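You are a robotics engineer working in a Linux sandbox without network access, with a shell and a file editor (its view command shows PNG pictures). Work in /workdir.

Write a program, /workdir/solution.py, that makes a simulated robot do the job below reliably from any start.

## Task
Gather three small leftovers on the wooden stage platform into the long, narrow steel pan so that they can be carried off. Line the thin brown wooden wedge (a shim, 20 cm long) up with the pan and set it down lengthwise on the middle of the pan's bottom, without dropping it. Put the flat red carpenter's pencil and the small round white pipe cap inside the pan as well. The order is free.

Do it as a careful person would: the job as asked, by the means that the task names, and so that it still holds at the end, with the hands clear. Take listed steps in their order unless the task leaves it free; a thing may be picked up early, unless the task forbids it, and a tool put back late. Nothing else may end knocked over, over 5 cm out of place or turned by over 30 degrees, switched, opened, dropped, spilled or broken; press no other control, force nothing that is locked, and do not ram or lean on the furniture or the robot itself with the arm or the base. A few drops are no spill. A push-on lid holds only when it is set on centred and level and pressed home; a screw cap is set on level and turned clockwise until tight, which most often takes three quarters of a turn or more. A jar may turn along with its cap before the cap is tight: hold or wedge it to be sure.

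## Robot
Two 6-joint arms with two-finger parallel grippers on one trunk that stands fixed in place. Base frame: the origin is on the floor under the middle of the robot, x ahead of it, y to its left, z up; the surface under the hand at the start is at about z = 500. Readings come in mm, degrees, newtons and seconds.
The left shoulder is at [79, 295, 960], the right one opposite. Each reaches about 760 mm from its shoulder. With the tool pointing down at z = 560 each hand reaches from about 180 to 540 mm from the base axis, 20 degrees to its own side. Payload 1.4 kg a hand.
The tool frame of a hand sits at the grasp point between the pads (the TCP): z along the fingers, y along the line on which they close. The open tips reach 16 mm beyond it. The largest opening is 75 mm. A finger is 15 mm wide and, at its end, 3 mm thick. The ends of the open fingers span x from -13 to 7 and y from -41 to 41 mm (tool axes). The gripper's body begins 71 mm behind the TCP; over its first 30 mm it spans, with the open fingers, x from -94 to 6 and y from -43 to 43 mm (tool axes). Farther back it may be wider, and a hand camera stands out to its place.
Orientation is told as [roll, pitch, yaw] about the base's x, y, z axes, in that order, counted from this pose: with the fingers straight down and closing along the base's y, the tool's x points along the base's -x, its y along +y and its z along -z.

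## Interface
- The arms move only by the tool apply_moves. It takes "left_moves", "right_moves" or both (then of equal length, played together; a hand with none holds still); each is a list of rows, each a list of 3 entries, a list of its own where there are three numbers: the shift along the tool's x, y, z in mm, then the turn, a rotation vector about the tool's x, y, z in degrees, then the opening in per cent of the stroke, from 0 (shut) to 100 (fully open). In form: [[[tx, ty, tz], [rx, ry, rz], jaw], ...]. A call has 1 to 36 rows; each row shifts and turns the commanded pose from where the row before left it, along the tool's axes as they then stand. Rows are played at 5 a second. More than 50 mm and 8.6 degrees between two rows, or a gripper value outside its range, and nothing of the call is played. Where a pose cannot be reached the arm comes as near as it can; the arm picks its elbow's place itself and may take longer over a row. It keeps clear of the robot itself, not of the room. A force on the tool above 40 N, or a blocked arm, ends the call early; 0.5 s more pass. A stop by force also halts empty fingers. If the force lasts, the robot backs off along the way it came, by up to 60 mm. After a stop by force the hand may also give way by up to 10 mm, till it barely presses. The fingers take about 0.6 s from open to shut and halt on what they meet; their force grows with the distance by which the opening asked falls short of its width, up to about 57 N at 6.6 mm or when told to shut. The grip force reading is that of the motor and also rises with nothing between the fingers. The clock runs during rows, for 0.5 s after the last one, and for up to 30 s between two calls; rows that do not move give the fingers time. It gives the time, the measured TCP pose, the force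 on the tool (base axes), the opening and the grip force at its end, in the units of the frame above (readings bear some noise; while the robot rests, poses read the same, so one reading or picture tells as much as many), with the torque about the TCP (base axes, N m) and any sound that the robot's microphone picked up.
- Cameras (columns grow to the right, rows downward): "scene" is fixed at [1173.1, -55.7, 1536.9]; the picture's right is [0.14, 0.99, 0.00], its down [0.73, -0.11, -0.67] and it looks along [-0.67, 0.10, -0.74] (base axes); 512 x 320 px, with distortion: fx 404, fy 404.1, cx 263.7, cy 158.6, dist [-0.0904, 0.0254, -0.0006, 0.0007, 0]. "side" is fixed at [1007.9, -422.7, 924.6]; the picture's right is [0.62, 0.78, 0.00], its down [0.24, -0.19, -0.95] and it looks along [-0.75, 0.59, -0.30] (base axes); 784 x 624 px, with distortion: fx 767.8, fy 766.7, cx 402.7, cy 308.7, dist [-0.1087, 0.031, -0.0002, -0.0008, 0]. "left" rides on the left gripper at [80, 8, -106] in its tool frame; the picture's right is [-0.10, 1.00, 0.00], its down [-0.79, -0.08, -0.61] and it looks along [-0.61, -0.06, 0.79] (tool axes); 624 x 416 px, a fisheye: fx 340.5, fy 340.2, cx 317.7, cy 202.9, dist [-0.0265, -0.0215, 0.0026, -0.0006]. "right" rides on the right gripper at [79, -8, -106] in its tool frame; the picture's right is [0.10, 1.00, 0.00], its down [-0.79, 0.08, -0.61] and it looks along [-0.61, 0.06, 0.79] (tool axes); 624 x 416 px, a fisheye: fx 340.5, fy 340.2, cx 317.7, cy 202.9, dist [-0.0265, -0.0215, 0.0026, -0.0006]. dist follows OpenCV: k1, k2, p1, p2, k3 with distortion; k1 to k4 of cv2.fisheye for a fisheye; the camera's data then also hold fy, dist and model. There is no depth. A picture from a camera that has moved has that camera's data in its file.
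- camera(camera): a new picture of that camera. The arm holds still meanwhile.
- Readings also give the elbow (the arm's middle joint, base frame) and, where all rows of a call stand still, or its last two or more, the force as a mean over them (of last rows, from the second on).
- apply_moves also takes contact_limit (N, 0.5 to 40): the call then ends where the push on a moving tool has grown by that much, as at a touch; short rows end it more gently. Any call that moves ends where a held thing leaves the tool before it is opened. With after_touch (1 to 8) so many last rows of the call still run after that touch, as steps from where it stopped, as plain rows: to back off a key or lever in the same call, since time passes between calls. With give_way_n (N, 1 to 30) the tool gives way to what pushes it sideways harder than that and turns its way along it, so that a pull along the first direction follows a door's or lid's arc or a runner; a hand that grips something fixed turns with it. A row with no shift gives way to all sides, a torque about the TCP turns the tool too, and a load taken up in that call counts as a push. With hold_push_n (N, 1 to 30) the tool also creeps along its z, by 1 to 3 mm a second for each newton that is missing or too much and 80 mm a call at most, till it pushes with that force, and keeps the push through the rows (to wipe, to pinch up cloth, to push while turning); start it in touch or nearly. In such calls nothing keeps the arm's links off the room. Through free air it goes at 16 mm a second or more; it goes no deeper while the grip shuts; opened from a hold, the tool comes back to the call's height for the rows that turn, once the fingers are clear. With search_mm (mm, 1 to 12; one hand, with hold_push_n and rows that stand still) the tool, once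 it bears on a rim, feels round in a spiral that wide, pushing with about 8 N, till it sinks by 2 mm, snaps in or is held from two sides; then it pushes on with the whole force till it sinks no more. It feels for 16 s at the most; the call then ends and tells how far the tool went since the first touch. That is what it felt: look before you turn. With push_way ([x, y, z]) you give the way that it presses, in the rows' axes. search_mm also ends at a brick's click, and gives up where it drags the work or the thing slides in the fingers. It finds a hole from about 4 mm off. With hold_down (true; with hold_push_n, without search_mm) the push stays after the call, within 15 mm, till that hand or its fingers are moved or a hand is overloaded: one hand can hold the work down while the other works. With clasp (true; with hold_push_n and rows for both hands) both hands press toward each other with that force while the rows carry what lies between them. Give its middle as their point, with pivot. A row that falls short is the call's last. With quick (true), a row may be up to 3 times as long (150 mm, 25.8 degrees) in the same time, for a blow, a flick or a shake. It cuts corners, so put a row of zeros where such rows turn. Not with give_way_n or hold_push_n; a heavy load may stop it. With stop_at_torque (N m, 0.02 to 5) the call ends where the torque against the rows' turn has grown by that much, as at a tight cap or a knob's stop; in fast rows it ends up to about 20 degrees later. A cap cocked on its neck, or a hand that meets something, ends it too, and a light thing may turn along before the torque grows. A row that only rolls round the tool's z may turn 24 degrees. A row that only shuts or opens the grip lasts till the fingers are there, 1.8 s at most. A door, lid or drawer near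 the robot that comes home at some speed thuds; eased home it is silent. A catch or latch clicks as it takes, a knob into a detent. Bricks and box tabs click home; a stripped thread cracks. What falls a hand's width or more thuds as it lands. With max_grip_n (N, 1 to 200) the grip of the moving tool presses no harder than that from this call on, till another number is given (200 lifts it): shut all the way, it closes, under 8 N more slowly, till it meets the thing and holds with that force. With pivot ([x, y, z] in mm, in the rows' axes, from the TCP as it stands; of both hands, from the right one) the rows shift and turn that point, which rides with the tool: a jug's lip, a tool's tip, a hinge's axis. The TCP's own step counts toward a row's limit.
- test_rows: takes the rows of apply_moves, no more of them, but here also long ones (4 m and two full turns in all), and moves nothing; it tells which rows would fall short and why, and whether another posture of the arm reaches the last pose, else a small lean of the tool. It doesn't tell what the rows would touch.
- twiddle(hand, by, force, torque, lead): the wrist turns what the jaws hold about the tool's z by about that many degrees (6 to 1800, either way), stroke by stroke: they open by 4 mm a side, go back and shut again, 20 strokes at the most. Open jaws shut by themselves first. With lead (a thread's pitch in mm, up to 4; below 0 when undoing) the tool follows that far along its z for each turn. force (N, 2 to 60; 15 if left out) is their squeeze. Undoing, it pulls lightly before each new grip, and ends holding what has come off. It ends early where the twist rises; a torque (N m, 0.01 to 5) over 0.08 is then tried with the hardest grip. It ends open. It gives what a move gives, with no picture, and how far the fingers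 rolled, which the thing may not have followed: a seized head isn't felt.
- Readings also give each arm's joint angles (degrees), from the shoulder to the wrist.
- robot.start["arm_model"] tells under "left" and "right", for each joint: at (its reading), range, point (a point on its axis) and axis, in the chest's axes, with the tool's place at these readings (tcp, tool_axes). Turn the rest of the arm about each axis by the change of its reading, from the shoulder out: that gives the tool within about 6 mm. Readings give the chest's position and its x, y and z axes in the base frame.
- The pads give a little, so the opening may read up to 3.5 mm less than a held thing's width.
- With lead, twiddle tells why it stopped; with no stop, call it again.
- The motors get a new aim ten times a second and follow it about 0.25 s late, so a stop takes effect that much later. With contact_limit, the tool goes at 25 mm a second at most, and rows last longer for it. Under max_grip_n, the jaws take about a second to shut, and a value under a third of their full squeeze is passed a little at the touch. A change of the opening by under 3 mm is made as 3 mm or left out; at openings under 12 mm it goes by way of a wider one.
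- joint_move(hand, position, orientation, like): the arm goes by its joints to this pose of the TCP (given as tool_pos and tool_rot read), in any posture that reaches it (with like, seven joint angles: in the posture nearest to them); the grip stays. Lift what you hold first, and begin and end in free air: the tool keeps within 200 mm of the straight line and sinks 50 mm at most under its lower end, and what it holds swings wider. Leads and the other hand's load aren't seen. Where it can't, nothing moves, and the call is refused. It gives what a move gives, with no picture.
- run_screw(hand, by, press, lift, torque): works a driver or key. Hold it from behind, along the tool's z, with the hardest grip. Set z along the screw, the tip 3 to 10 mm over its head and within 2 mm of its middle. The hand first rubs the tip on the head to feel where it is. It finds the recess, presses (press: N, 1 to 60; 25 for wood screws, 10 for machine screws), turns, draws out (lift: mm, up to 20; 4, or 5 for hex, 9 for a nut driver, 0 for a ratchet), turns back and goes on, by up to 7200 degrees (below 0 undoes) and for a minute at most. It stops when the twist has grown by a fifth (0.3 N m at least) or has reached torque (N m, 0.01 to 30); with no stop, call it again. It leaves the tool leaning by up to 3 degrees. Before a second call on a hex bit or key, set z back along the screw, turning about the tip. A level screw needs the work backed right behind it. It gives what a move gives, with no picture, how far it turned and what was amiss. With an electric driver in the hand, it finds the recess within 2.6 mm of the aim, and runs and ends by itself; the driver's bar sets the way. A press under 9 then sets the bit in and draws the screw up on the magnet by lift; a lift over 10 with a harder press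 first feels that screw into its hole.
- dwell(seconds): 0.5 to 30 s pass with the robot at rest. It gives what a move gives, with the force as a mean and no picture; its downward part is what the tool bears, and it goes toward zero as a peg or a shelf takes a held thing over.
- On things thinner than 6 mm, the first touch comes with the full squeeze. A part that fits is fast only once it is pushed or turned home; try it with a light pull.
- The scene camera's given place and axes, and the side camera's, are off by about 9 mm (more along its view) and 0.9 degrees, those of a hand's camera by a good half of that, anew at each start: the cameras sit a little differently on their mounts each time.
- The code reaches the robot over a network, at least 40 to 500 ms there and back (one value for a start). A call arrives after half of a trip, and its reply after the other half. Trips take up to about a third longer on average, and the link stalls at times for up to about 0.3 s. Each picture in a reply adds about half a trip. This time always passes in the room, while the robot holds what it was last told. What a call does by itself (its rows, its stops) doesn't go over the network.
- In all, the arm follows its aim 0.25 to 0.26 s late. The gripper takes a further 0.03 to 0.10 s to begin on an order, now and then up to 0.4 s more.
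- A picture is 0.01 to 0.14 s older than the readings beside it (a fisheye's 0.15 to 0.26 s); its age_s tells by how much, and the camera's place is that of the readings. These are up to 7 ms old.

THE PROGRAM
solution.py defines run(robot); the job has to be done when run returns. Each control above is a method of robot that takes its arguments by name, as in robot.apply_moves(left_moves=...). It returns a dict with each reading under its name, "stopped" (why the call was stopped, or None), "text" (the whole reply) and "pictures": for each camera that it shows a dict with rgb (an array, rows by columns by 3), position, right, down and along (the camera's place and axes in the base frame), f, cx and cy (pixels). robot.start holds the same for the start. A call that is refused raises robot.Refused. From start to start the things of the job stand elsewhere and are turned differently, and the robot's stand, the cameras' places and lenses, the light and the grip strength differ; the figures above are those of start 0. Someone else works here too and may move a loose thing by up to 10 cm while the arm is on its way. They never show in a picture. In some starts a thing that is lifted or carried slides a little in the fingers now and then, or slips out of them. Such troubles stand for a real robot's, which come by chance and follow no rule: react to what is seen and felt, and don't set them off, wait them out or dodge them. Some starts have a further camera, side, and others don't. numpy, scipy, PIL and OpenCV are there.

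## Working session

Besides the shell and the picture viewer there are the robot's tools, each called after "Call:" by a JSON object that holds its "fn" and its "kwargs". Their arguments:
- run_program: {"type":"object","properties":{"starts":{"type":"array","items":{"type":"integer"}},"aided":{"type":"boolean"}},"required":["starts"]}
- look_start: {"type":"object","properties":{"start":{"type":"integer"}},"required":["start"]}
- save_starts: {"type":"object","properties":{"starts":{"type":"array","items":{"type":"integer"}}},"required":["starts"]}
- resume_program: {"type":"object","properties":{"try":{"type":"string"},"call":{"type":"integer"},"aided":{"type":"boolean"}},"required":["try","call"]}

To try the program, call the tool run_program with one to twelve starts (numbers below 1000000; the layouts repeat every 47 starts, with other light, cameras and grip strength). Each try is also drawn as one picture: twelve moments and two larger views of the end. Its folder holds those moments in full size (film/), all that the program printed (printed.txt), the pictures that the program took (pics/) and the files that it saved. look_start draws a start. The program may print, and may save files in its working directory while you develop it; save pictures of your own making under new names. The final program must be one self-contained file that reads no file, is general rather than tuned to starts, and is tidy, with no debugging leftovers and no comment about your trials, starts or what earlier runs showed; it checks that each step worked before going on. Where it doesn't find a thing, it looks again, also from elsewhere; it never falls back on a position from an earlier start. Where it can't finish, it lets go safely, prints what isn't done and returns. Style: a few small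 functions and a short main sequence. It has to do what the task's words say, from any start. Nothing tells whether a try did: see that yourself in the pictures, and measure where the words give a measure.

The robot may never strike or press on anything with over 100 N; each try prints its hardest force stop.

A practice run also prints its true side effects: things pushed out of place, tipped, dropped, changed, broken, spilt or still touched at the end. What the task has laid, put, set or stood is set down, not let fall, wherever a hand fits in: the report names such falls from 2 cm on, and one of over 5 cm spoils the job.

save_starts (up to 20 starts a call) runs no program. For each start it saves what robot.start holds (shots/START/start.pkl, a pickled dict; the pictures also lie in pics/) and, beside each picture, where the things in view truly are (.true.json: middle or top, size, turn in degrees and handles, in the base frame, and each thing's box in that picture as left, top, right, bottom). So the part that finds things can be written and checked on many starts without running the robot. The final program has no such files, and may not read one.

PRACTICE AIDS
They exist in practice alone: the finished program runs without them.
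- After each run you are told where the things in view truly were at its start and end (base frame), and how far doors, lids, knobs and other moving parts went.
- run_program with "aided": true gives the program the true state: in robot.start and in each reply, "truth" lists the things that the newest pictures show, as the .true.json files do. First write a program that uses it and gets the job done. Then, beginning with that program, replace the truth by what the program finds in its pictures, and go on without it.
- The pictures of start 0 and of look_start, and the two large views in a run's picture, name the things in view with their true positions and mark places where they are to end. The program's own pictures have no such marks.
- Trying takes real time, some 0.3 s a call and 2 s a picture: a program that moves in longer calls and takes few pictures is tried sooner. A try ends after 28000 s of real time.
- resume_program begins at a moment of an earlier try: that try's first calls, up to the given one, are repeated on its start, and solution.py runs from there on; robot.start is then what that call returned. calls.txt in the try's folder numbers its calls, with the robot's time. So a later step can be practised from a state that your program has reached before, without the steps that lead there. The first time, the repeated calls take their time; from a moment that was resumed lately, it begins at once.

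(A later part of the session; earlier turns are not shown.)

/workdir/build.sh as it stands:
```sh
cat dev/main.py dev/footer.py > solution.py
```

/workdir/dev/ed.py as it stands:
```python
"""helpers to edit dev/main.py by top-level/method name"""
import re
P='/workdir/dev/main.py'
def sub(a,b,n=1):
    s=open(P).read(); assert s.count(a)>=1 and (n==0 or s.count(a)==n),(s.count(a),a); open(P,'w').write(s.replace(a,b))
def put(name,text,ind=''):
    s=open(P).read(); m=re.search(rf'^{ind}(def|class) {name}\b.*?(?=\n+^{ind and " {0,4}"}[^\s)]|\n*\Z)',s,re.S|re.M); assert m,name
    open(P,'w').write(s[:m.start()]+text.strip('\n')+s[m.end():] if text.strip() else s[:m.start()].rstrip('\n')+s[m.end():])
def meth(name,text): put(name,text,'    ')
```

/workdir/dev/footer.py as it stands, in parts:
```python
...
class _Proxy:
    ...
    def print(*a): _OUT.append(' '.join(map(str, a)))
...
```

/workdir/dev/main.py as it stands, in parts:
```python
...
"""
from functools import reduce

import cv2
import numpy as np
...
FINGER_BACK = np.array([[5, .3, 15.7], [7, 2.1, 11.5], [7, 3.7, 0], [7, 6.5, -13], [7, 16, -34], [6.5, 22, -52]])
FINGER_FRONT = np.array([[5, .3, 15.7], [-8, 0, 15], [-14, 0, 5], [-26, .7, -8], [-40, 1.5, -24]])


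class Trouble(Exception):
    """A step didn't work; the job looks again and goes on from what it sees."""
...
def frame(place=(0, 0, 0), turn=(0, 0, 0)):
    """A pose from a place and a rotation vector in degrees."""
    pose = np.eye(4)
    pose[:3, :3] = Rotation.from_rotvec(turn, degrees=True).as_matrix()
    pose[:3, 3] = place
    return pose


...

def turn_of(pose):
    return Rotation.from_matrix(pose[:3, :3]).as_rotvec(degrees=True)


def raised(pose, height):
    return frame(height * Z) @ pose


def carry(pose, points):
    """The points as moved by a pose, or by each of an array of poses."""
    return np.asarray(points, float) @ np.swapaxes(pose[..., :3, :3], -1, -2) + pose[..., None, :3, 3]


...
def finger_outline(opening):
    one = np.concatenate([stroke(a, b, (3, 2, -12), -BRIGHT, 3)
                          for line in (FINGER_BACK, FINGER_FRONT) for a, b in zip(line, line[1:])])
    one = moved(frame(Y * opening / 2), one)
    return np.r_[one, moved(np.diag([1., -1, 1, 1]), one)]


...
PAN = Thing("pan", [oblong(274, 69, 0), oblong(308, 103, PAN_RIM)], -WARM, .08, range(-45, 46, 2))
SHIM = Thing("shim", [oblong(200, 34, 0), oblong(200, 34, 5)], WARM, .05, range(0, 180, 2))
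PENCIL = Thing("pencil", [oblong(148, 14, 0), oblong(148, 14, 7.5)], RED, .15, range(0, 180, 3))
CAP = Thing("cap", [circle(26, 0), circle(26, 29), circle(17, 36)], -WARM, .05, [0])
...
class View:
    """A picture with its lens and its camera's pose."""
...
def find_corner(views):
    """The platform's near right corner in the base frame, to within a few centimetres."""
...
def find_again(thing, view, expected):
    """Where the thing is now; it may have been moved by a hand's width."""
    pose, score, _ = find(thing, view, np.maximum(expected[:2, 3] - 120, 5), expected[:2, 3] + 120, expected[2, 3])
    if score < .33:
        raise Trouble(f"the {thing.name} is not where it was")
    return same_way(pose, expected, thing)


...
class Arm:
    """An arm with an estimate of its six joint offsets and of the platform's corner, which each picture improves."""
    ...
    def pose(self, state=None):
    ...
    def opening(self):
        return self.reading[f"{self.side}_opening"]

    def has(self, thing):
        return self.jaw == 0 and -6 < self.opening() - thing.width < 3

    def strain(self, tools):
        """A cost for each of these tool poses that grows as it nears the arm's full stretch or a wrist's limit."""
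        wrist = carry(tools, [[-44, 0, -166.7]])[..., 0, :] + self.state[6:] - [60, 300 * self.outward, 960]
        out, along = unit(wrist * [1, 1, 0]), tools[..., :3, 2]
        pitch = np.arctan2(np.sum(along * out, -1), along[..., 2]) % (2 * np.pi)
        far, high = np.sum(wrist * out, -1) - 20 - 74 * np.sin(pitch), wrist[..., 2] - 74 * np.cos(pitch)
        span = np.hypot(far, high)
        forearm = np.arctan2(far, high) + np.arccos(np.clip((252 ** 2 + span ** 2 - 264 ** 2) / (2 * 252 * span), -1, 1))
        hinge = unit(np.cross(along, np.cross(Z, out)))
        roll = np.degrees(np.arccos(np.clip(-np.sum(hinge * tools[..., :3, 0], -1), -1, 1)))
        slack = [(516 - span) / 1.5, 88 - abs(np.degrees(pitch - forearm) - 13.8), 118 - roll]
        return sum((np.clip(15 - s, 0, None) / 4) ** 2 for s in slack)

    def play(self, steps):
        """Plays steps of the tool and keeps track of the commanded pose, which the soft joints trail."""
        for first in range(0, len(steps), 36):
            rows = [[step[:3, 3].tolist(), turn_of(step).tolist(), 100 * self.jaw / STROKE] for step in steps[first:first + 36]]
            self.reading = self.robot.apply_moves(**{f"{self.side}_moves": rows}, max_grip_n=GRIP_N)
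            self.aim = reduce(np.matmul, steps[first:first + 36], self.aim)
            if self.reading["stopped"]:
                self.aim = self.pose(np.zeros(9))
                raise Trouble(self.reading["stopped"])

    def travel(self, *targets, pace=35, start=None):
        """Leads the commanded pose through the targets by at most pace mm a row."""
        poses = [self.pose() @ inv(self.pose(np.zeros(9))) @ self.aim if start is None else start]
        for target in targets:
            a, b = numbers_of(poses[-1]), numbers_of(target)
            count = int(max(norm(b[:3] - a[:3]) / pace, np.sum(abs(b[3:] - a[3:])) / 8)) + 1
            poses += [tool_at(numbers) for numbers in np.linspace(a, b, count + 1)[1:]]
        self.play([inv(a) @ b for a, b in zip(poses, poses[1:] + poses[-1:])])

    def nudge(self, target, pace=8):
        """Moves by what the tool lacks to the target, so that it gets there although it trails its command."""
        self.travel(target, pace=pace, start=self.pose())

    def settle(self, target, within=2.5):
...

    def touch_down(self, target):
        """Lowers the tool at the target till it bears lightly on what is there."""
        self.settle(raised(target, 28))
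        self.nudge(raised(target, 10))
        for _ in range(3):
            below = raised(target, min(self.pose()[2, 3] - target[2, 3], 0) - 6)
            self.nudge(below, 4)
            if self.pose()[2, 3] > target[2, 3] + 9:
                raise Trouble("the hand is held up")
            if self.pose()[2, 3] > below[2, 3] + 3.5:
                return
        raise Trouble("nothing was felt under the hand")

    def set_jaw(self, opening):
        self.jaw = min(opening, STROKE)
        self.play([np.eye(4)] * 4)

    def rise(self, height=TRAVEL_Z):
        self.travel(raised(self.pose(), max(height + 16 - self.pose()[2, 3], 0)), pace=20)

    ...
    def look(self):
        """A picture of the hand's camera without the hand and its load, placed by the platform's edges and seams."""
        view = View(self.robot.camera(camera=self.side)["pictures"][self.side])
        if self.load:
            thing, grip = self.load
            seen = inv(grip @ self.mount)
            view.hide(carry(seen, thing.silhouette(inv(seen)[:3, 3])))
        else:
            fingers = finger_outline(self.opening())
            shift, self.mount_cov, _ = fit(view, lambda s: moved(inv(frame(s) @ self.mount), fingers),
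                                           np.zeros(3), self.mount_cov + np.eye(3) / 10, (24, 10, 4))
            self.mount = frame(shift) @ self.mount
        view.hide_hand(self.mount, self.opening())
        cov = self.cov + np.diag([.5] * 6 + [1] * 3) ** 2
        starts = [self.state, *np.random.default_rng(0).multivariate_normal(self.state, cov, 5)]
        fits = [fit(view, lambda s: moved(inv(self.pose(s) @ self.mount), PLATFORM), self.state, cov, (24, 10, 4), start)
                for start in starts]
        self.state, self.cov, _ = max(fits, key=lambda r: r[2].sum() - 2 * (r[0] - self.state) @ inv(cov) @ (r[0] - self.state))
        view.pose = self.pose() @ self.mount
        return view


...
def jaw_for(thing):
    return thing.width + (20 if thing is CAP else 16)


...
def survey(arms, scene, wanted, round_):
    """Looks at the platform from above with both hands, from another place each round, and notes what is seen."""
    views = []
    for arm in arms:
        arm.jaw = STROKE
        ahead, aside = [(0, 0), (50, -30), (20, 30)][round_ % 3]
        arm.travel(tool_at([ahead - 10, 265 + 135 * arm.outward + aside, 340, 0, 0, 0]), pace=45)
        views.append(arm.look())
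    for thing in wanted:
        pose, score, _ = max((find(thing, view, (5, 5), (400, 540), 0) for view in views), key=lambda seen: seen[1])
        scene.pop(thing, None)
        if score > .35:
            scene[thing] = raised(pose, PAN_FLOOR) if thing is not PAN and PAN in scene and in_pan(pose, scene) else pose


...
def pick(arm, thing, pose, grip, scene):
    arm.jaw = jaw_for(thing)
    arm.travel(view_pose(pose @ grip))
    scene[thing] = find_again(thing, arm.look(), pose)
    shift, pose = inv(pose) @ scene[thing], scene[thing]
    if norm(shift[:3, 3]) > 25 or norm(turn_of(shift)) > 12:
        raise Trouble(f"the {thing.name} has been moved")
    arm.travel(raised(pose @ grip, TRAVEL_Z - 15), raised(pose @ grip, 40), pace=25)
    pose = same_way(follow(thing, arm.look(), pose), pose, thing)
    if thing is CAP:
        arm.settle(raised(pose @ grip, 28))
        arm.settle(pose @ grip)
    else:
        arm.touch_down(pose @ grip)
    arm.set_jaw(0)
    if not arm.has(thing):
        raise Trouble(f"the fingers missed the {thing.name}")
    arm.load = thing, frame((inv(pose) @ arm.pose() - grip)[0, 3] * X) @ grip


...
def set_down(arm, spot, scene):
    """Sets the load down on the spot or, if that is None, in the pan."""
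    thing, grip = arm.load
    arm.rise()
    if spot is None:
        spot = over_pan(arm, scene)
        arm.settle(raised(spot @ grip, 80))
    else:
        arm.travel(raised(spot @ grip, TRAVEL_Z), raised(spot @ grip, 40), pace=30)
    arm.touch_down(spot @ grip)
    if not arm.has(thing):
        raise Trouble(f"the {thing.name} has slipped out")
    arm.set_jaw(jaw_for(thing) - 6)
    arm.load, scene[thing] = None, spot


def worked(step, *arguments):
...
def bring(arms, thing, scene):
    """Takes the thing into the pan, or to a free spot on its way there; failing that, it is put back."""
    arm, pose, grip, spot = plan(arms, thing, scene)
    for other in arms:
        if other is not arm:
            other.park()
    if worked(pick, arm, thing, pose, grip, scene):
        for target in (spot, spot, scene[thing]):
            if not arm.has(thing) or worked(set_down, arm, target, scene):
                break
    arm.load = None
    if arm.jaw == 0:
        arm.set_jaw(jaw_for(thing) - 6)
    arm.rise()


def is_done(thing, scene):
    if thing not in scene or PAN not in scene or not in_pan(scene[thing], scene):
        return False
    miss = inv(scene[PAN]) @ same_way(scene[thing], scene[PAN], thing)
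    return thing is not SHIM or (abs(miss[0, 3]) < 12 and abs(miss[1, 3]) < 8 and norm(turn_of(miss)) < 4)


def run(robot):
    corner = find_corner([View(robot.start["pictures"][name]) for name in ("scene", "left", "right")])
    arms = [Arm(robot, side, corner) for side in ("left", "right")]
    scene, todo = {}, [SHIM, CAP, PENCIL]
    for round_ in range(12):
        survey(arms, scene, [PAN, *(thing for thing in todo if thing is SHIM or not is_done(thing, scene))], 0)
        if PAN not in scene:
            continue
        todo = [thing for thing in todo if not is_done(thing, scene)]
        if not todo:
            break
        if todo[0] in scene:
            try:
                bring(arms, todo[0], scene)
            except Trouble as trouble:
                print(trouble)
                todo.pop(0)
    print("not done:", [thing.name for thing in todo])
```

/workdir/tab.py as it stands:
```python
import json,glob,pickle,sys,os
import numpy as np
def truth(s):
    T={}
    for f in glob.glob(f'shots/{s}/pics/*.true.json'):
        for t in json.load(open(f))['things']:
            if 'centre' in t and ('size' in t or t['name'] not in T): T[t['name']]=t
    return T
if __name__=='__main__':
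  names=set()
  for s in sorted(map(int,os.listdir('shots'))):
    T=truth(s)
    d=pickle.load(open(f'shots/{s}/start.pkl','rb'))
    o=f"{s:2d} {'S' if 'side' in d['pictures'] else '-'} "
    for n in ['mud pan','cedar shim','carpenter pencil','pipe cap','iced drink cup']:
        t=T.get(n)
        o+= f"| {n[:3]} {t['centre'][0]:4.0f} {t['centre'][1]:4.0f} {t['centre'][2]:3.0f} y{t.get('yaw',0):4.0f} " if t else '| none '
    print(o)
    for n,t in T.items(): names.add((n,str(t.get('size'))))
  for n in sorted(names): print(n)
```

View /tmp/m.png

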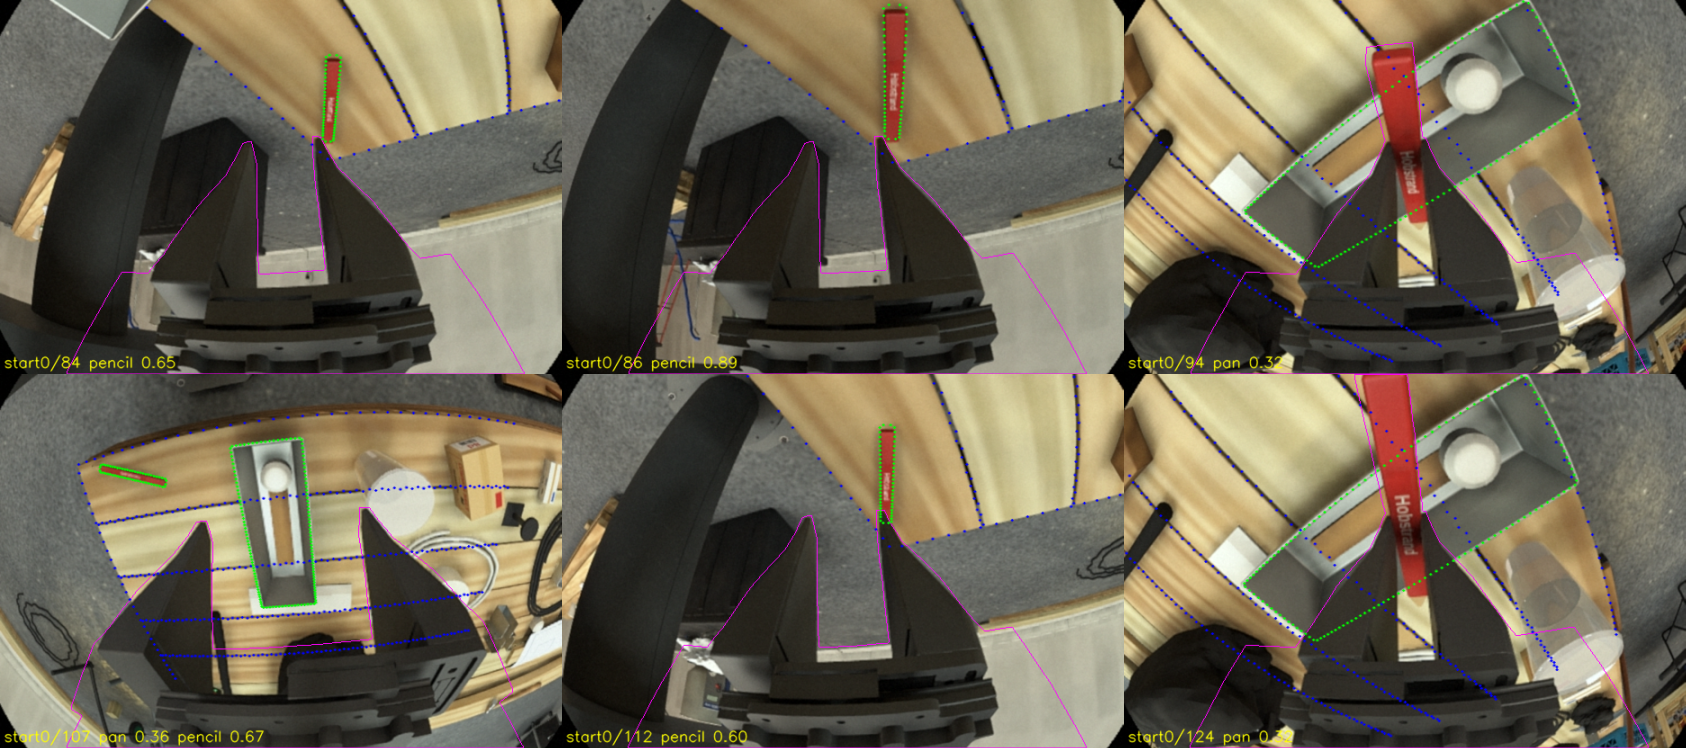

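```bash
cd /workdir; cat dev/e1.py; export OMP_NUM_THREADS=1 OPENBLAS_NUM_THREADS=1; time python3 dev/e1.py | cut -c1-200
```

```text
import sys,pickle,time,types; sys.path[:0]=['dev','.']
from main import *; import main
from tab import truth
np.set_printoptions(precision=1,suppress=True,linewidth=200)
NAMES={'pan':'mud pan','shim':'cedar shim','pencil':'carpenter pencil','cap':'pipe cap'}
def setup(s):
    d=pickle.load(open(f'shots/{s}/start.pkl','rb')); T=truth(s); cup=T['iced drink cup']['centre']; c=np.array([cup[0]-98.5,cup[1]-570,500])
    rb=types.SimpleNamespace(start=d); arms=[Arm(rb,h,c) for h in('left','right')]; scene={}
    for th in(PAN,SHIM,CAP,PENCIL):
        t=T[NAMES[th.name]]; scene[th]=lying(*(np.array(t['centre'])-c)[:2],0,(t['yaw']+90)%180-90)
    return arms,scene,d,c
if __name__=='__main__':
  for s in (map(int,sys.argv[1:]) if sys.argv[1:] else range(47)):
    arms,scene,d,c=setup(s); o=f'{s:2d}'; t=time.time()
    for th in(SHIM,CAP,PENCIL):
        o+=f' | {th.name[:3]}'
        for k in range(3):
            try: arm,pose,grip,spot=plan(arms,th,scene)
            except Trouble: o+=' FAR'; break
            c0=holds([arm],th,[pose],grip[None],scene)[0].min(); n=numbers_of(pose@grip)
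            C,P=holds([arm],th,goals(th,scene) if spot is None else [spot],grip[None],scene); scene[th]=P[0,C.argmin(),0]
            o+=f' {arm.side[0].upper()}(t{-n[4]:.0f} u{(grip@frame(8*Z))[0,3]:.0f} y{n[5]:.0f}>{numbers_of(scene[th]@grip)[5]:.0f} c{c0:.0f},{C.min():.0f})'
            if spot is None: break
    print(o,round(time.time()-t))
 0 | shi L(t25 u0 y6>0 c0,2) | cap R(t20 u0 y9>0 c0,0) L(t15 u-5 y0>75 c0,1) | pen L(t35 u-20 y-121>0 c0,0) 1
 1 | shi L(t40 u-20 y-6>0 c2,0) L(t25 u0 y0>-3 c0,2) | cap R(t35 u0 y-4>0 c0,0) L(t15 u-5 y0>72 c0,1) | pen R(t-0 u0 y43>120 c0,0) L(t25 u0 y-60>-3 c0,0) 0
 2 | shi L(t-5 u0 y-101>7 c0,1) | cap L(t40 u0 y-3>0 c0,0) L(t20 u0 y0>82 c0,0) | pen R(t5 u0 y-12>60 c0,0) L(t-0 u0 y-120>7 c0,0) 1
 3 | shi L(t25 u0 y-6>0 c0,2) | cap R(t20 u0 y2>0 c0,0) L(t15 u-5 y0>75 c0,1) | pen L(t40 u-20 y-48>0 c0,1) 0
 4 | shi L(t10 u0 y3>-10 c0,1) | cap R(t-10 u0 y135>120 c0,0) L(t20 u0 y-60>50 c0,6) | pen R(t5 u0 y75>60 c0,0) L(t-0 u0 y60>-10 c0,0) 0
 5 | shi L(t-5 u0 y-9>-2 c0,1) | cap L(t45 u0 y-36>0 c0,0) L(t20 u0 y0>73 c0,0) | pen R(t5 u0 y38>60 c0,0) L(t-0 u0 y-120>-2 c0,0) 1
 6 | shi L(t25 u0 y9>-2 c0,2) | cap R(t45 u0 y27>0 c0,0) L(t20 u0 y0>73 c0,0) | pen R(t15 u0 y52>60 c0,0) L(t-0 u0 y-120>-2 c0,0) 0
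 7 | shi R(t30 u0 y104>90 c3,0) L(t25 u0 y-90>0 c0,2) | cap R(t45 u0 y32>0 c0,0) L(t15 u-5 y0>75 c0,1) | pen R(t30 u0 y-21>90 c0,0) L(t25 u0 y-90>0 c0,0) 1
 8 | shi L(t10 u-20 y-84>0 c1,1) | cap R(t35 u0 y14>0 c0,0) L(t20 u0 y0>75 c0,1) | pen R(t30 u-20 y16>90 c0,0) L(t25 u0 y-90>0 c0,0) 0
 9 | shi L(t5 u0 y-5>-15 c0,1) | cap R(t-0 u0 y106>0 c0,0) L(t20 u0 y0>60 c0,0) | pen L(t15 u0 y-27>-15 c0,1) 0
10 | shi L(t-0 u0 y5>-16 c0,1) | cap L(t30 u0 y-49>74 c0,3) | pen L(t15 u0 y-58>-16 c0,1) 0
11 | shi L(t15 u0 y-101>0 c0,1) | cap R(t40 u0 y13>0 c0,0) L(t20 u0 y0>75 c0,1) | pen R(t40 u-40 y88>90 c2,0) L(t25 u0 y-90>0 c0,0) 0
12 | shi L(t10 u0 y0>-10 c0,1) | cap R(t25 u0 y25>0 c0,0) L(t20 u0 y0>65 c0,0) | pen L(t20 u0 y-67>-10 c0,0) 0
13 | shi L(t10 u0 y4>19 c0,1) | cap R(t20 u0 y-9>0 c0,0) L(t20 u0 y0>79 c0,4) | pen L(t35 u-20 y-35>19 c0,0) 0
14 | shi L(t-5 u0 y-48>0 c0,1) | cap L(t20 u0 y-27>75 c0,0) | pen L(t15 u-20 y-37>0 c0,0) 0
15 | shi L(t-5 u0 y-13>2 c0,1) | cap R(t25 u0 y-5>0 c0,0) L(t15 u-5 y0>77 c0,2) | pen R(t-0 u0 y42>60 c0,0) L(t-0 u0 y-120>2 c0,0) 1
16 | shi L(t20 u-20 y3>0 c7,3) | cap R(t50 u-5 y19>0 c50,7) L(t15 u-5 y0>75 c0,1) | pen L(t35 u-20 y-30>0 c0,0) 0
17 | shi L(t25 u0 y-14>-4 c0,2) | cap R(t20 u0 y-11>0 c0,0) L(t15 u-5 y0>71 c0,0) | pen L(t35 u-20 y-57>-4 c1,0) 0
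18 | shi L(t10 u0 y22>2 c0,1) | cap R(t20 u0 y19>0 c0,0) L(t20 u0 y0>77 c0,0) | pen L(t45 u-40 y-66>2 c59,8) 0
19 | shi L(t10 u0 y-5>0 c0,1) | cap R(t45 u-5 y20>0 c18,0) L(t20 u0 y0>60 c0,4) | pen L(t35 u-20 y-5>0 c0,0) 0
20 | shi L(t15 u0 y-24>8 c0,1) | cap R(t15 u0 y-6>0 c0,0) L(t-5 u0 y-150>-7 c0,6) | pen R(t-0 u0 y7>60 c0,0) L(t5 u0 y-120>8 c0,0) 1
21 | shi L(t10 u0 y13>3 c0,1) | cap L(t45 u-5 y-24>0 c21,0) L(t20 u0 y0>78 c0,0) | pen L(t35 u-20 y-50>3 c0,0) 0
22 | shi L(t-0 u0 y-129>-1 c0,1) | cap FAR | pen R(t5 u0 y-13>60 c0,0) L(t-0 u0 y60>-1 c0,0) 0
23 | shi L(t-0 u0 y-31>6 c0,1) | cap L(t45 u-5 y-22>0 c14,0) L(t20 u0 y0>81 c0,0) | pen L(t35 u-20 y-80>6 c0,0) 0
24 | shi L(t10 u-20 y4>0 c11,1) | cap R(t20 u0 y48>0 c0,0) L(t15 u-5 y0>75 c0,1) | pen R(t-0 u0 y24>60 c0,0) L(t10 u0 y-120>0 c0,0) 1
25 | shi L(t10 u0 y22>0 c0,1) | cap L(t50 u-5 y-28>-75 c46,7) L(t20 u0 y-75>75 c0,0) | pen L(t35 u-20 y16>0 c0,0) 0
26 | shi L(t-0 u0 y-70>-9 c0,1) | cap L(t25 u0 y-33>66 c4,0) | pen R(t5 u0 y-31>60 c0,0) L(t-0 u0 y-120>-9 c0,0) 1
27 | shi L(t10 u-20 y-69>0 c1,1) | cap R(t30 u0 y4>0 c0,0) L(t20 u0 y0>75 c0,1) | pen R(t30 u0 y-2>90 c0,0) L(t25 u0 y-90>0 c0,0) 0
28 | shi L(t10 u0 y0>12 c0,1) | cap R(t25 u0 y33>0 c0,0) L(t15 u-5 y-75>87 c0,3) | pen L(t15 u-20 y-52>12 c0,0) 0
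29 | shi L(t10 u0 y-3>0 c1,1) | cap R(t40 u0 y25>0 c1,0) L(t15 u-5 y0>75 c0,1) | pen L(t25 u-20 y-6>0 c0,0) 0
30 | shi L(t25 u0 y13>8 c1,2) | cap R(t20 u0 y20>0 c0,0) L(t15 u-5 y0>83 c0,1) | pen L(t15 u-20 y-66>8 c0,0) 0
31 | shi L(t5 u0 y4>-13 c0,1) | cap L(t25 u0 y-31>62 c1,0) | pen L(t-0 u0 y23>-13 c0,0) 0
32 | shi L(t-0 u0 y-13>3 c0,1) | cap L(t35 u0 y-14>0 c0,0) L(t15 u-5 y0>78 c0,2) | pen L(t20 u-20 y-44>3 c0,1) 0
33 | shi L(t40 u-40 y-78>0 c20,0) L(t15 u0 y0>0 c0,1) | cap FAR | pen L(t25 u0 y-17>0 c0,0) 0
34 | shi L(t-10 u20 y-2>0 c6,1) | cap L(t40 u0 y-20>0 c0,0) L(t20 u0 y0>75 c0,0) | pen L(t35 u-20 y-84>0 c0,0) 0
35 | shi L(t15 u0 y7>-12 c0,1) | cap L(t25 u0 y-34>63 c2,0) | pen L(t15 u-20 y-80>-12 c0,0) 0
36 | shi L(t-5 u0 y22>-3 c0,1) | cap L(t30 u0 y-24>72 c0,5) | pen R(t30 u-20 y-56>60 c58,0) L(t-0 u0 y-120>-3 c0,0) 0
37 | shi L(t35 u0 y-26>-5 c0,4) | cap R(t30 u0 y12>0 c0,0) L(t20 u0 y0>70 c0,0) | pen R(t10 u0 y2>60 c0,0) L(t15 u0 y-120>-5 c0,0) 0
38 | shi L(t-5 u0 y-83>5 c0,1) | cap L(t40 u0 y-38>0 c0,0) L(t20 u0 y0>80 c0,0) | pen R(t10 u0 y27>60 c0,0) L(t-0 u0 y-120>5 c0,0) 1
39 | shi L(t-0 u0 y16>3 c0,1) | cap R(t40 u0 y21>0 c0,0) L(t15 u-5 y0>78 c0,0) | pen R(t20 u0 y73>60 c0,0) L(t10 u0 y-120>3 c0,0) 0
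40 | shi L(t-0 u0 y2>-5 c0,1) | cap R(t25 u0 y19>0 c0,0) L(t20 u0 y0>70 c0,1) | pen R(t-0 u0 y13>60 c0,0) L(t10 u0 y-120>-5 c0,0) 0
41 | shi L(t15 u0 y-54>-12 c0,1) | cap R(t35 u0 y37>0 c0,0) L(t20 u0 y0>63 c0,0) | pen R(t5 u0 y17>60 c0,0) L(t-0 u0 y-120>-12 c0,0) 0
42 | shi L(t-5 u0 y-22>0 c0,1) | cap L(t20 u0 y-127>75 c0,0) | pen L(t15 u-20 y-23>0 c0,0) 0
43 | shi R(t-0 u0 y-2>90 c0,0) L(t10 u0 y-90>-7 c1,1) | cap R(t45 u-5 y27>0 c0,0) L(t20 u0 y-90>68 c0,0) | pen R(t-0 u0 y50>-60 c0,0) L(t5 u0 y-60>-7 c0,0) 1
44 | shi L(t5 u0 y11>0 c0,1) | cap R(t45 u-5 y22>0 c2,0) L(t20 u0 y0>75 c0,0) | pen L(t15 u0 y-80>0 c0,0) 0
45 | shi L(t5 u0 y8>0 c0,1) | cap R(t35 u0 y4>0 c0,0) L(t20 u0 y-90>60 c0,4) | pen R(t-0 u0 y12>60 c0,0) L(t15 u0 y-120>0 c0,0) 1
46 | shi L(t-5 u0 y33>-7 c0,1) | cap L(t25 u0 y-44>68 c3,1) | pen R(t-0 u0 y2>60 c0,0) L(t-0 u0 y-120>-7 c0,0) 0
real	0m21.016s
user	0m17.827s
sys	0m3.033s
```

```bash
cd /workdir; python3 - <<'E'
import sys; sys.path[:0]=['dev']
from ed import *
sub('''FINGER_FRONT = np.array([[5, .3, 15.7], [-8, 0, 15], [-14, 0, 5], [-26, .7, -8], [-40, 1.5, -24]])
''','''FINGER_FRONT = np.array([[5, .3, 15.7], [-8, 0, 15], [-14, 0, 5], [-26, .7, -8], [-40, 1.5, -24]])
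HAND_CORNERS = np.array([[80, 0, -106], [-90, 40, -90], [-90, -40, -90], [-44, 0, -240]])
''')
sub('''def turn_of(pose):''','''def path(poses, pace):
    """The tool poses with others between them, so that no step is longer than pace mm or 8 degrees."""
    out = poses[:1]
    for a, b in pairwise(map(numbers_of, poses)):
        count = int(max(norm(b[:3] - a[:3]) / pace, np.sum(abs(b[3:] - a[3:])) / 8)) + 1
        out += map(tool_at, np.linspace(a, b, count + 1)[1:])
    return out


def turn_of(pose):''')
sub('from functools import reduce\n','from functools import reduce\nfrom itertools import pairwise\n')
sub('for a, b in zip(line, line[1:])])','for a, b in pairwise(line)])')
meth('has','''
    def has(self, thing):
        return self.jaw == 0 and 3 < self.opening() < thing.width + 6

    def room(self, tools):
        """How far each of these tool poses keeps the hand ahead of the bar across the robot's chest."""
        x, _, z = np.moveaxis(carry(tools, HAND_CORNERS) + self.state[6:], -1, 0)
        return np.min(x - 200 + .8 * np.clip(abs(z - 810) - 45, 0, None), -1)
''')
sub('''118 - roll]''','''118 - roll, self.room(tools) + 15]''')
sub('''            if self.reading["stopped"]:
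                self.aim = self.pose(np.zeros(9))
                raise Trouble(self.reading["stopped"])''','''            if self.reading["stopped"] or "out of reach" in self.reading["text"]:
                self.aim = self.pose(np.zeros(9))
                raise Trouble(self.reading["stopped"] or "the arm fell short")''')
meth('travel','''
    def travel(self, *targets, pace=35, start=None):
        """Leads the commanded pose through the targets, round the robot's chest, by about pace mm a row."""
        start = self.pose() @ inv(self.pose(np.zeros(9))) @ self.aim if start is None else start
        poses = [frame(max(-self.room(pose), 0) * X) @ pose for pose in path([start, *targets], pace)[1:]]
        self.play([inv(a) @ b for a, b in pairwise(path([start, *poses, poses[-1]], 49))])
''')
meth('touch_down','''
    def lower(self, target, feel):
        """Lowers the tool to the target or, with feel, till it bears lightly on what is there."""
        self.settle(raised(target, 28))
        self.nudge(raised(target, 10))
        for _ in range(3):
            below = raised(target, min(self.pose()[2, 3] - target[2, 3], 0) - 6 * feel)
            self.nudge(below, 4)
            if self.pose()[2, 3] > target[2, 3] + 9:
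                raise Trouble("the hand is held up")
            if not feel or self.pose()[2, 3] > below[2, 3] + 3.5:
                return
        raise Trouble("nothing was felt under the hand")
''')
sub('np.diag([.5] * 6 + [1] * 3) ** 2','np.diag([.5] * 6 + [0] * 3) ** 2')
sub('''    if thing is CAP:
        arm.settle(raised(pose @ grip, 28))
        arm.settle(pose @ grip)
    else:
        arm.touch_down(pose @ grip)
''','''    arm.lower(pose @ grip, feel=thing is not CAP)
''')
sub('arm.touch_down(spot @ grip)','arm.lower(spot @ grip, feel=thing is SHIM)')
sub('if score < .33:','if score < (.25 if thing is PAN else .33):')
sub('if score > .35:','if score > (.3 if thing is PAN else .35):')
sub('''    arm.load = None
    if arm.jaw == 0:
        arm.set_jaw(jaw_for(thing) - 6)
    arm.rise()''','''    arm.load = None
    if arm.jaw == 0:
        arm.set_jaw(jaw_for(thing) - 6)
    arm.rise()''')
put('run','''
def run(robot):
    corner = find_corner([View(robot.start["pictures"][name]) for name in ("scene", "left", "right")])
    arms = [Arm(robot, side, corner) for side in ("left", "right")]
    scene, todo, tries = {}, [SHIM, CAP, PENCIL], {SHIM: 0, CAP: 0, PENCIL: 0}
    for round_ in range(14):
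        worked(survey, arms, scene, [PAN, *(thing for thing in todo if thing is SHIM or not is_done(thing, scene))], 0)
        todo = [thing for thing in todo if not is_done(thing, scene)]
        thing = next((thing for thing in todo if tries[thing] < 4), None)
        if thing is None:
            break
        tries[thing] += 1
        if PAN in scene and thing in scene:
            worked(bring, arms, thing, scene)
    print("not done:", [thing.name for thing in todo])
''')
E
python3 -V; sh build.sh; python3 dev/e1.py 0 2 14 42 | cut -c1-200
```

```text
Python 3.13.15
 0 | shi L(t25 u0 y6>0 c0,2) | cap R(t20 u0 y9>0 c0,0) L(t15 u-5 y0>75 c0,1) | pen L(t35 u-20 y-121>0 c0,0) 1
 2 | shi L(t-5 u0 y-101>7 c0,1) | cap L(t40 u0 y-3>-120 c0,0) L(t20 u0 y-105>82 c0,0) | pen R(t5 u0 y-12>60 c0,0) L(t-0 u0 y-120>7 c0,0) 1
14 | shi L(t-5 u0 y-48>0 c0,1) | cap L(t20 u0 y-27>75 c0,0) | pen L(t15 u-20 y-37>0 c0,0) 0
42 | shi L(t-5 u0 y-22>0 c0,1) | cap L(t20 u0 y-127>75 c0,0) | pen L(t15 u-20 y-23>0 c1,0) 0
```

Call:
{"fn": "run_program", "kwargs": {"starts": [1,2,3,4,5,6,7,8,9,10,11,12], "aided": true}}

```text
start 1: the program ran to its end; ended at 270 s after 153 calls; force stops 0; side effects: none; picture: runs/010_start1/film.png
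truly, at the start (base frame, mm): cedar shim middle [574.0, -6.0, 504.0], turned -6.0 degrees; mud pan top [519.0, 112.0, 504.0], turned -3.0 degrees; carpenter pencil middle [430.0, -178.0, 504.0], turned -137.0 degrees; mud pan middle [519.0, 112.0, 539.0], turned -3.0 degrees; pipe cap middle [606.0, -153.0, 518.0], turned -139.0 degrees; drink cup lid middle [450.0, 300.0, 663.0], turned 160.0 degrees; iced drink cup middle [450.0, 300.0, 580.0], turned 160.0 degrees
truly, at the end (base frame, mm): cedar shim middle [523.0, 110.0, 508.0], turned -3.0 degrees; mud pan top [517.0, 113.0, 504.0], turned -2.0 degrees; carpenter pencil middle [572.0, 109.0, 515.0], turned -3.0 degrees; mud pan middle [517.0, 113.0, 539.0], turned -2.0 degrees; pipe cap middle [439.0, 118.0, 525.0], turned -84.0 degrees; drink cup lid middle [450.0, 300.0, 663.0], turned 160.0 degrees; iced drink cup middle [450.0, 300.0, 580.0], turned 160.0 degrees
not done: []
END calls 153 real 465 cpu 45

start 2: the program ran to its end; ended at 378 s after 201 calls; force stops 0; side effects: none; picture: runs/010_start2/film.png
truly, at the start (base frame, mm): cedar shim middle [352.0, -4.0, 504.0], turned -101.0 degrees; mud pan top [443.0, 195.0, 504.0], turned -173.0 degrees; carpenter pencil middle [476.0, -167.0, 504.0], turned 168.0 degrees; mud pan middle [443.0, 195.0, 539.0], turned -173.0 degrees; pipe cap middle [593.0, 71.0, 518.0], turned -78.0 degrees; drink cup lid middle [400.0, 350.0, 663.0], turned 160.0 degrees; iced drink cup middle [400.0, 350.0, 580.0], turned 160.0 degrees; nail box middle [410.0, 550.0, 535.0], turned -163.0 degrees
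truly, at the end (base frame, mm): cedar shim middle [452.0, 197.0, 508.0], turned 5.0 degrees; mud pan top [447.0, 195.0, 504.0], turned -174.0 degrees; carpenter pencil middle [417.0, 193.0, 512.0], turned 6.0 degrees; mud pan middle [447.0, 195.0, 539.0], turned -174.0 degrees; pipe cap middle [529.0, 205.0, 530.0], turned 58.0 degrees; drink cup lid middle [400.0, 350.0, 663.0], turned 160.0 degrees; iced drink cup middle [400.0, 350.0, 580.0], turned 160.0 degrees
not done: ['shim']
END calls 201 real 631 cpu 78

start 3: the program ran to its end; ended at 591 s after 303 calls; force stops 0; side effects: none; picture: runs/010_start3/film.png
truly, at the start (base frame, mm): cedar shim middle [469.0, -12.0, 504.0], turned -6.0 degrees; mud pan top [430.0, 130.0, 504.0], turned 180.0 degrees; carpenter pencil middle [403.0, -191.0, 504.0], turned 132.0 degrees; mud pan middle [430.0, 130.0, 539.0], turned 180.0 degrees; pipe cap middle [540.0, -108.0, 518.0], turned 77.0 degrees; drink cup lid middle [350.0, 300.0, 663.0], turned 160.0 degrees; iced drink cup middle [350.0, 300.0, 580.0], turned 160.0 degrees; baseboard offcut middle [630.0, 150.0, 506.0], turned 177.0 degrees
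truly, at the end (base frame, mm): cedar shim middle [430.0, 131.0, 508.0], turned 0.0 degrees; mud pan top [430.0, 131.0, 504.0], turned 180.0 degrees; carpenter pencil middle [284.0, -24.0, 504.0], turned -118.0 degrees; mud pan middle [430.0, 131.0, 539.0], turned 180.0 degrees; pipe cap middle [476.0, 136.0, 529.0], turned -60.0 degrees; drink cup lid middle [350.0, 300.0, 663.0], turned 160.0 degrees; iced drink cup middle [350.0, 300.0, 580.0], turned 160.0 degrees
truly, parts that move: battery lamp battery latch turns from 0 (shut) to 50 (open) degrees: 0 at the start, 0 to 0 on the way, 0 at the end
set_down: the pan is not where it was
set_down: the pan is not where it was
set_down: the pan is not where it was
set_down: the pan is not where it was
set_down: the pan is not where it was
set_down: the hand is held up
set_down: the hand is held up
set_down: the hand is held up
set_down: the hand is held up
set_down: the hand is held up
set_down: the hand is held up
not done: ['pencil']
END calls 303 real 941 cpu 63

start 4: the program ran to its end; ended at 329 s after 176 calls; force stops 0; side effects: mud pan was pushed out of place; mud pan is still touched; picture: runs/010_start4/film.png
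truly, at the start (base frame, mm): cedar shim middle [445.0, 28.0, 504.0], turned -177.0 degrees; mud pan top [459.0, 155.0, 504.0], turned -10.0 degrees; carpenter pencil middle [383.0, -144.0, 504.0], turned 75.0 degrees; mud pan middle [459.0, 155.0, 539.0], turned -10.0 degrees; pipe cap middle [499.0, -85.0, 518.0], turned 90.0 degrees; drink cup lid middle [450.0, 350.0, 663.0], turned 160.0 degrees; iced drink cup middle [450.0, 350.0, 580.0], turned 160.0 degrees; baseboard offcut middle [730.0, 200.0, 506.0], turned 177.0 degrees
truly, at the end (base frame, mm): cedar shim middle [329.0, 183.0, 804.0], turned 179.0 degrees; mud pan top [297.0, 183.0, 807.0], turned 0.0 degrees; carpenter pencil middle [383.0, -144.0, 504.0], turned 75.0 degrees; mud pan middle [304.0, 182.0, 841.0], turned 0.0 degrees; pipe cap middle [410.0, 177.0, 803.0], turned 134.0 degrees; drink cup lid middle [450.0, 350.0, 663.0], turned 160.0 degrees; iced drink cup middle [450.0, 350.0, 580.0], turned 160.0 degrees
not done: ['shim', 'cap', 'pencil']
END calls 176 real 634 cpu 98

start 5: the program ran to its end; ended at 244 s after 129 calls; force stops 0; side effects: none; picture: runs/010_start5/film.png
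truly, at the start (base frame, mm): cedar shim middle [404.0, 110.0, 504.0], turned 171.0 degrees; mud pan top [378.0, 227.0, 504.0], turned 178.0 degrees; carpenter pencil middle [472.0, -118.0, 504.0], turned 38.0 degrees; mud pan middle [378.0, 227.0, 539.0], turned 178.0 degrees; pipe cap middle [600.0, 42.0, 518.0], turned -126.0 degrees; drink cup lid middle [350.0, 400.0, 663.0], turned 160.0 degrees; iced drink cup middle [350.0, 400.0, 580.0], turned 160.0 degrees; baseboard offcut middle [630.0, 250.0, 506.0], turned 177.0 degrees; nail box middle [360.0, 600.0, 535.0], turned -163.0 degrees
truly, at the end (base frame, mm): cedar shim middle [375.0, 226.0, 508.0], turned 178.0 degrees; mud pan top [379.0, 226.0, 504.0], turned 178.0 degrees; carpenter pencil middle [348.0, 226.0, 514.0], turned 178.0 degrees; mud pan middle [379.0, 226.0, 539.0], turned 178.0 degrees; pipe cap middle [469.0, 221.0, 524.0], turned 91.0 degrees; drink cup lid middle [350.0, 400.0, 663.0], turned 160.0 degrees; iced drink cup middle [350.0, 400.0, 580.0], turned 160.0 degrees
truly, parts that move: battery lamp battery latch turns from 0 (shut) to 50 (open) degrees: 0 at the start, 0 to 0 on the way, 0 at the end
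not done: []
END calls 129 real 411 cpu 36

start 6: the program ran to its end; ended at 318 s after 149 calls; force stops 0; side effects: none; picture: runs/010_start6/film.png
truly, at the start (base frame, mm): cedar shim middle [532.0, 78.0, 504.0], turned -171.0 degrees; mud pan top [429.0, 215.0, 504.0], turned -2.0 degrees; carpenter pencil middle [471.0, -49.0, 504.0], turned -128.0 degrees; mud pan middle [429.0, 215.0, 539.0], turned -2.0 degrees; pipe cap middle [593.0, -24.0, 518.0], turned -168.0 degrees; drink cup lid middle [400.0, 400.0, 663.0], turned 160.0 degrees; iced drink cup middle [400.0, 400.0, 580.0], turned 160.0 degrees
truly, at the end (base frame, mm): cedar shim middle [433.0, 219.0, 508.0], turned 178.0 degrees; mud pan top [429.0, 217.0, 504.0], turned -1.0 degrees; carpenter pencil middle [402.0, 219.0, 514.0], turned -1.0 degrees; mud pan middle [429.0, 217.0, 539.0], turned -1.0 degrees; pipe cap middle [593.0, -24.0, 518.0], turned -168.0 degrees; drink cup lid middle [400.0, 400.0, 663.0], turned 160.0 degrees; iced drink cup middle [400.0, 400.0, 580.0], turned 160.0 degrees
truly, parts that move: battery lamp battery latch turns from 0 (shut) to 50 (open) degrees: 0 at the start, 0 to 0 on the way, 0 at the end
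pick: the shim has been moved
pick: the shim is not where it was
pick: the hand is held up
pick: the cap is not where it was
pick: the cap is not where it was
pick: the cap is not where it was
pick: the cap is not where it was
not done: ['cap']
END calls 149 real 520 cpu 69

start 7: the program ran to its end; ended at 244 s after 117 calls; force stops 0; side effects: drink cup was pushed out of place; mud pan was pushed out of place; picture: runs/010_start7/film.png
truly, at the start (base frame, mm): cedar shim middle [499.0, -68.0, 504.0], turned -76.0 degrees; mud pan top [530.0, 130.0, 504.0], turned 180.0 degrees; carpenter pencil middle [585.0, -220.0, 504.0], turned 159.0 degrees; mud pan middle [530.0, 130.0, 539.0], turned 180.0 degrees; pipe cap middle [586.0, -3.0, 518.0], turned -178.0 degrees; drink cup lid middle [450.0, 300.0, 663.0], turned 160.0 degrees; iced drink cup middle [450.0, 300.0, 580.0], turned 160.0 degrees
truly, at the end (base frame, mm): cedar shim middle [518.0, -79.0, 504.0], turned -76.0 degrees; mud pan top [531.0, 324.0, 504.0], turned -177.0 degrees; carpenter pencil middle [585.0, -220.0, 504.0], turned 159.0 degrees; mud pan middle [531.0, 324.0, 539.0], turned -177.0 degrees; pipe cap middle [586.0, -3.0, 518.0], turned -178.0 degrees; drink cup lid middle [431.0, 408.0, 663.0], turned 158.0 degrees; iced drink cup middle [431.0, 408.0, 580.0], turned 158.0 degrees
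pick: the shim has been moved
set_down: the pan is not where it was
set_down: the pan is not where it was
set_down: the pan is not where it was
set_down: the pan is not where it was
set_down: the hand is held up
not done: ['shim', 'cap', 'pencil']
END calls 117 real 485 cpu 101

start 8: the program ran to its end; ended at 274 s after 141 calls; force stops 3, the hardest at 40 N; side effects: none; picture: runs/010_start8/film.png
truly, at the start (base frame, mm): cedar shim middle [379.0, 11.0, 504.0], turned -84.0 degrees; mud pan top [530.0, 180.0, 504.0], turned 180.0 degrees; carpenter pencil middle [577.0, -56.0, 504.0], turned -164.0 degrees; mud pan middle [530.0, 180.0, 539.0], turned 180.0 degrees; pipe cap middle [620.0, -176.0, 518.0], turned -136.0 degrees; drink cup lid middle [450.0, 350.0, 663.0], turned 160.0 degrees; iced drink cup middle [450.0, 350.0, 580.0], turned 160.0 degrees
truly, at the end (base frame, mm): cedar shim middle [525.0, 178.0, 508.0], turned 0.0 degrees; mud pan top [530.0, 179.0, 504.0], turned -180.0 degrees; carpenter pencil middle [591.0, 19.0, 504.0], turned -164.0 degrees; mud pan middle [530.0, 179.0, 539.0], turned -180.0 degrees; pipe cap middle [420.0, -59.0, 518.0], turned -151.0 degrees; drink cup lid middle [450.0, 350.0, 663.0], turned 160.0 degrees; iced drink cup middle [450.0, 350.0, 580.0], turned 160.0 degrees
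pick: the cap is not where it was
pick: the cap is not where it was
pick: the cap is not where it was
pick: the fingers missed the pencil
pick: stopped in row 6 (right hand): the force on the tool passed its limit at 40 N (the readings are from aft
pick: stopped in row 7 (right hand): the force on the tool passed its limit at 40 N (the readings are from aft
pick: stopped in row 5 (right hand): the force on the tool passed its limit at 40 N (the readings are from aft
not done: ['cap', 'pencil']
END calls 141 real 440 cpu 55

start 9: the program ran to its end; ended at 235 s after 115 calls; force stops 0; side effects: none; picture: runs/010_start9/film.png
truly, at the start (base frame, mm): cedar shim middle [421.0, 25.0, 504.0], turned 175.0 degrees; mud pan top [361.0, 176.0, 504.0], turned -15.0 degrees; carpenter pencil middle [337.0, -104.0, 504.0], turned -27.0 degrees; mud pan middle [361.0, 176.0, 539.0], turned -15.0 degrees; pipe cap middle [469.0, -87.0, 518.0], turned -149.0 degrees; drink cup lid middle [350.0, 350.0, 663.0], turned 160.0 degrees; iced drink cup middle [350.0, 350.0, 580.0], turned 160.0 degrees; baseboard offcut middle [630.0, 200.0, 506.0], turned 177.0 degrees; nail box middle [360.0, 550.0, 535.0], turned -163.0 degrees; joint tape roll middle [650.0, 520.0, 526.0], turned -174.0 degrees; building cable middle [649.0, 502.0, 505.0]
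truly, at the end (base frame, mm): cedar shim middle [360.0, 181.0, 508.0], turned 165.0 degrees; mud pan top [362.0, 177.0, 504.0], turned -16.0 degrees; carpenter pencil middle [330.0, 189.0, 514.0], turned -17.0 degrees; mud pan middle [362.0, 177.0, 539.0], turned -16.0 degrees; pipe cap middle [443.0, 158.0, 525.0], turned -49.0 degrees; drink cup lid middle [350.0, 350.0, 663.0], turned 160.0 degrees; iced drink cup middle [350.0, 350.0, 580.0], turned 160.0 degrees
pick: the arm fell short
not done: []
END calls 115 real 389 cpu 35

start 10: the program ran to its end; ended at 233 s after 115 calls; force stops 0; side effects: none; picture: runs/010_start10/film.png
truly, at the start (base frame, mm): cedar shim middle [395.0, 23.0, 504.0], turned -175.0 degrees; mud pan top [419.0, 172.0, 504.0], turned -16.0 degrees; carpenter pencil middle [345.0, -99.0, 504.0], turned 122.0 degrees; mud pan middle [419.0, 172.0, 539.0], turned -16.0 degrees; pipe cap middle [473.0, -75.0, 518.0], turned 86.0 degrees; drink cup lid middle [400.0, 350.0, 663.0], turned 160.0 degrees; iced drink cup middle [400.0, 350.0, 580.0], turned 160.0 degrees
truly, at the end (base frame, mm): cedar shim middle [436.0, 52.0, 504.0], turned -176.0 degrees; mud pan top [421.0, 173.0, 504.0], turned -14.0 degrees; carpenter pencil middle [375.0, 185.0, 508.0], turned 166.0 degrees; mud pan middle [421.0, 173.0, 539.0], turned -14.0 degrees; pipe cap middle [503.0, 161.0, 522.0], turned -164.0 degrees; drink cup lid middle [400.0, 350.0, 663.0], turned 160.0 degrees; iced drink cup middle [400.0, 350.0, 580.0], turned 160.0 degrees
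pick: the shim is not where it was
pick: the fingers missed the shim
pick: the fingers missed the shim
pick: the fingers missed the shim
not done: ['shim']
END calls 115 real 415 cpu 58

start 11: the program ran to its end; ended at 271 s after 108 calls; force stops 0; side effects: none; picture: runs/010_start11/film.png
truly, at the start (base frame, mm): cedar shim middle [429.0, -10.0, 504.0], turned -101.0 degrees; mud pan top [530.0, 180.0, 504.0], turned 180.0 degrees; carpenter pencil middle [531.0, -19.0, 504.0], turned 88.0 degrees; mud pan middle [530.0, 180.0, 539.0], turned 180.0 degrees; pipe cap middle [582.0, -45.0, 518.0], turned 88.0 degrees; drink cup lid middle [450.0, 350.0, 663.0], turned 160.0 degrees; iced drink cup middle [450.0, 350.0, 580.0], turned 160.0 degrees; nail box middle [460.0, 550.0, 535.0], turned -163.0 degrees; baseboard offcut middle [730.0, 200.0, 506.0], turned 177.0 degrees
truly, at the end (base frame, mm): cedar shim middle [429.0, -10.0, 504.0], turned -101.0 degrees; mud pan top [530.0, 180.0, 504.0], turned 180.0 degrees; carpenter pencil middle [531.0, -19.0, 504.0], turned 88.0 degrees; mud pan middle [530.0, 180.0, 539.0], turned 180.0 degrees; pipe cap middle [582.0, -45.0, 518.0], turned 88.0 degrees; drink cup lid middle [450.0, 350.0, 663.0], turned 160.0 degrees; iced drink cup middle [450.0, 350.0, 580.0], turned 160.0 degrees
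pick: the shim has been moved
pick: the shim has been moved
pick: the shim has been moved
pick: the shim has been moved
pick: the cap is not where it was
pick: the cap is not where it was
pick: the cap is not where it was
pick: the cap is not where it was
pick: the pencil has been moved
pick: the pencil has been moved
pick: the pencil has been moved
pick: the pencil has been moved
not done: ['shim', 'cap', 'pencil']
END calls 108 real 468 cpu 103

start 12: the program ran to its end; ended at 177 s after 101 calls; force stops 0; side effects: mud pan was pushed out of place; picture: runs/010_start12/film.png
truly, at the start (base frame, mm): cedar shim middle [440.0, 40.0, 504.0], turned -180.0 degrees; mud pan top [453.0, 163.0, 504.0], turned 170.0 degrees; carpenter pencil middle [410.0, -70.0, 504.0], turned -67.0 degrees; mud pan middle [453.0, 163.0, 539.0], turned 170.0 degrees; pipe cap middle [550.0, -73.0, 518.0], turned -140.0 degrees; drink cup lid middle [400.0, 350.0, 663.0], turned 160.0 degrees; iced drink cup middle [400.0, 350.0, 580.0], turned 160.0 degrees; baseboard offcut middle [680.0, 200.0, 506.0], turned 177.0 degrees; nail box middle [410.0, 550.0, 535.0], turned -163.0 degrees
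truly, at the end (base frame, mm): cedar shim middle [460.0, 215.0, 508.0], turned 154.0 degrees; mud pan top [460.0, 214.0, 504.0], turned 155.0 degrees; carpenter pencil middle [502.0, 196.0, 512.0], turned -26.0 degrees; mud pan middle [460.0, 214.0, 539.0], turned 155.0 degrees; pipe cap middle [550.0, -73.0, 518.0], turned -140.0 degrees; drink cup lid middle [400.0, 350.0, 663.0], turned 160.0 degrees; iced drink cup middle [400.0, 350.0, 580.0], turned 160.0 degrees
pick: the cap is not where it was
pick: the cap is not where it was
pick: the cap is not where it was
pick: the cap is not where it was
not done: ['cap']
END calls 101 real 324 cpu 41
```

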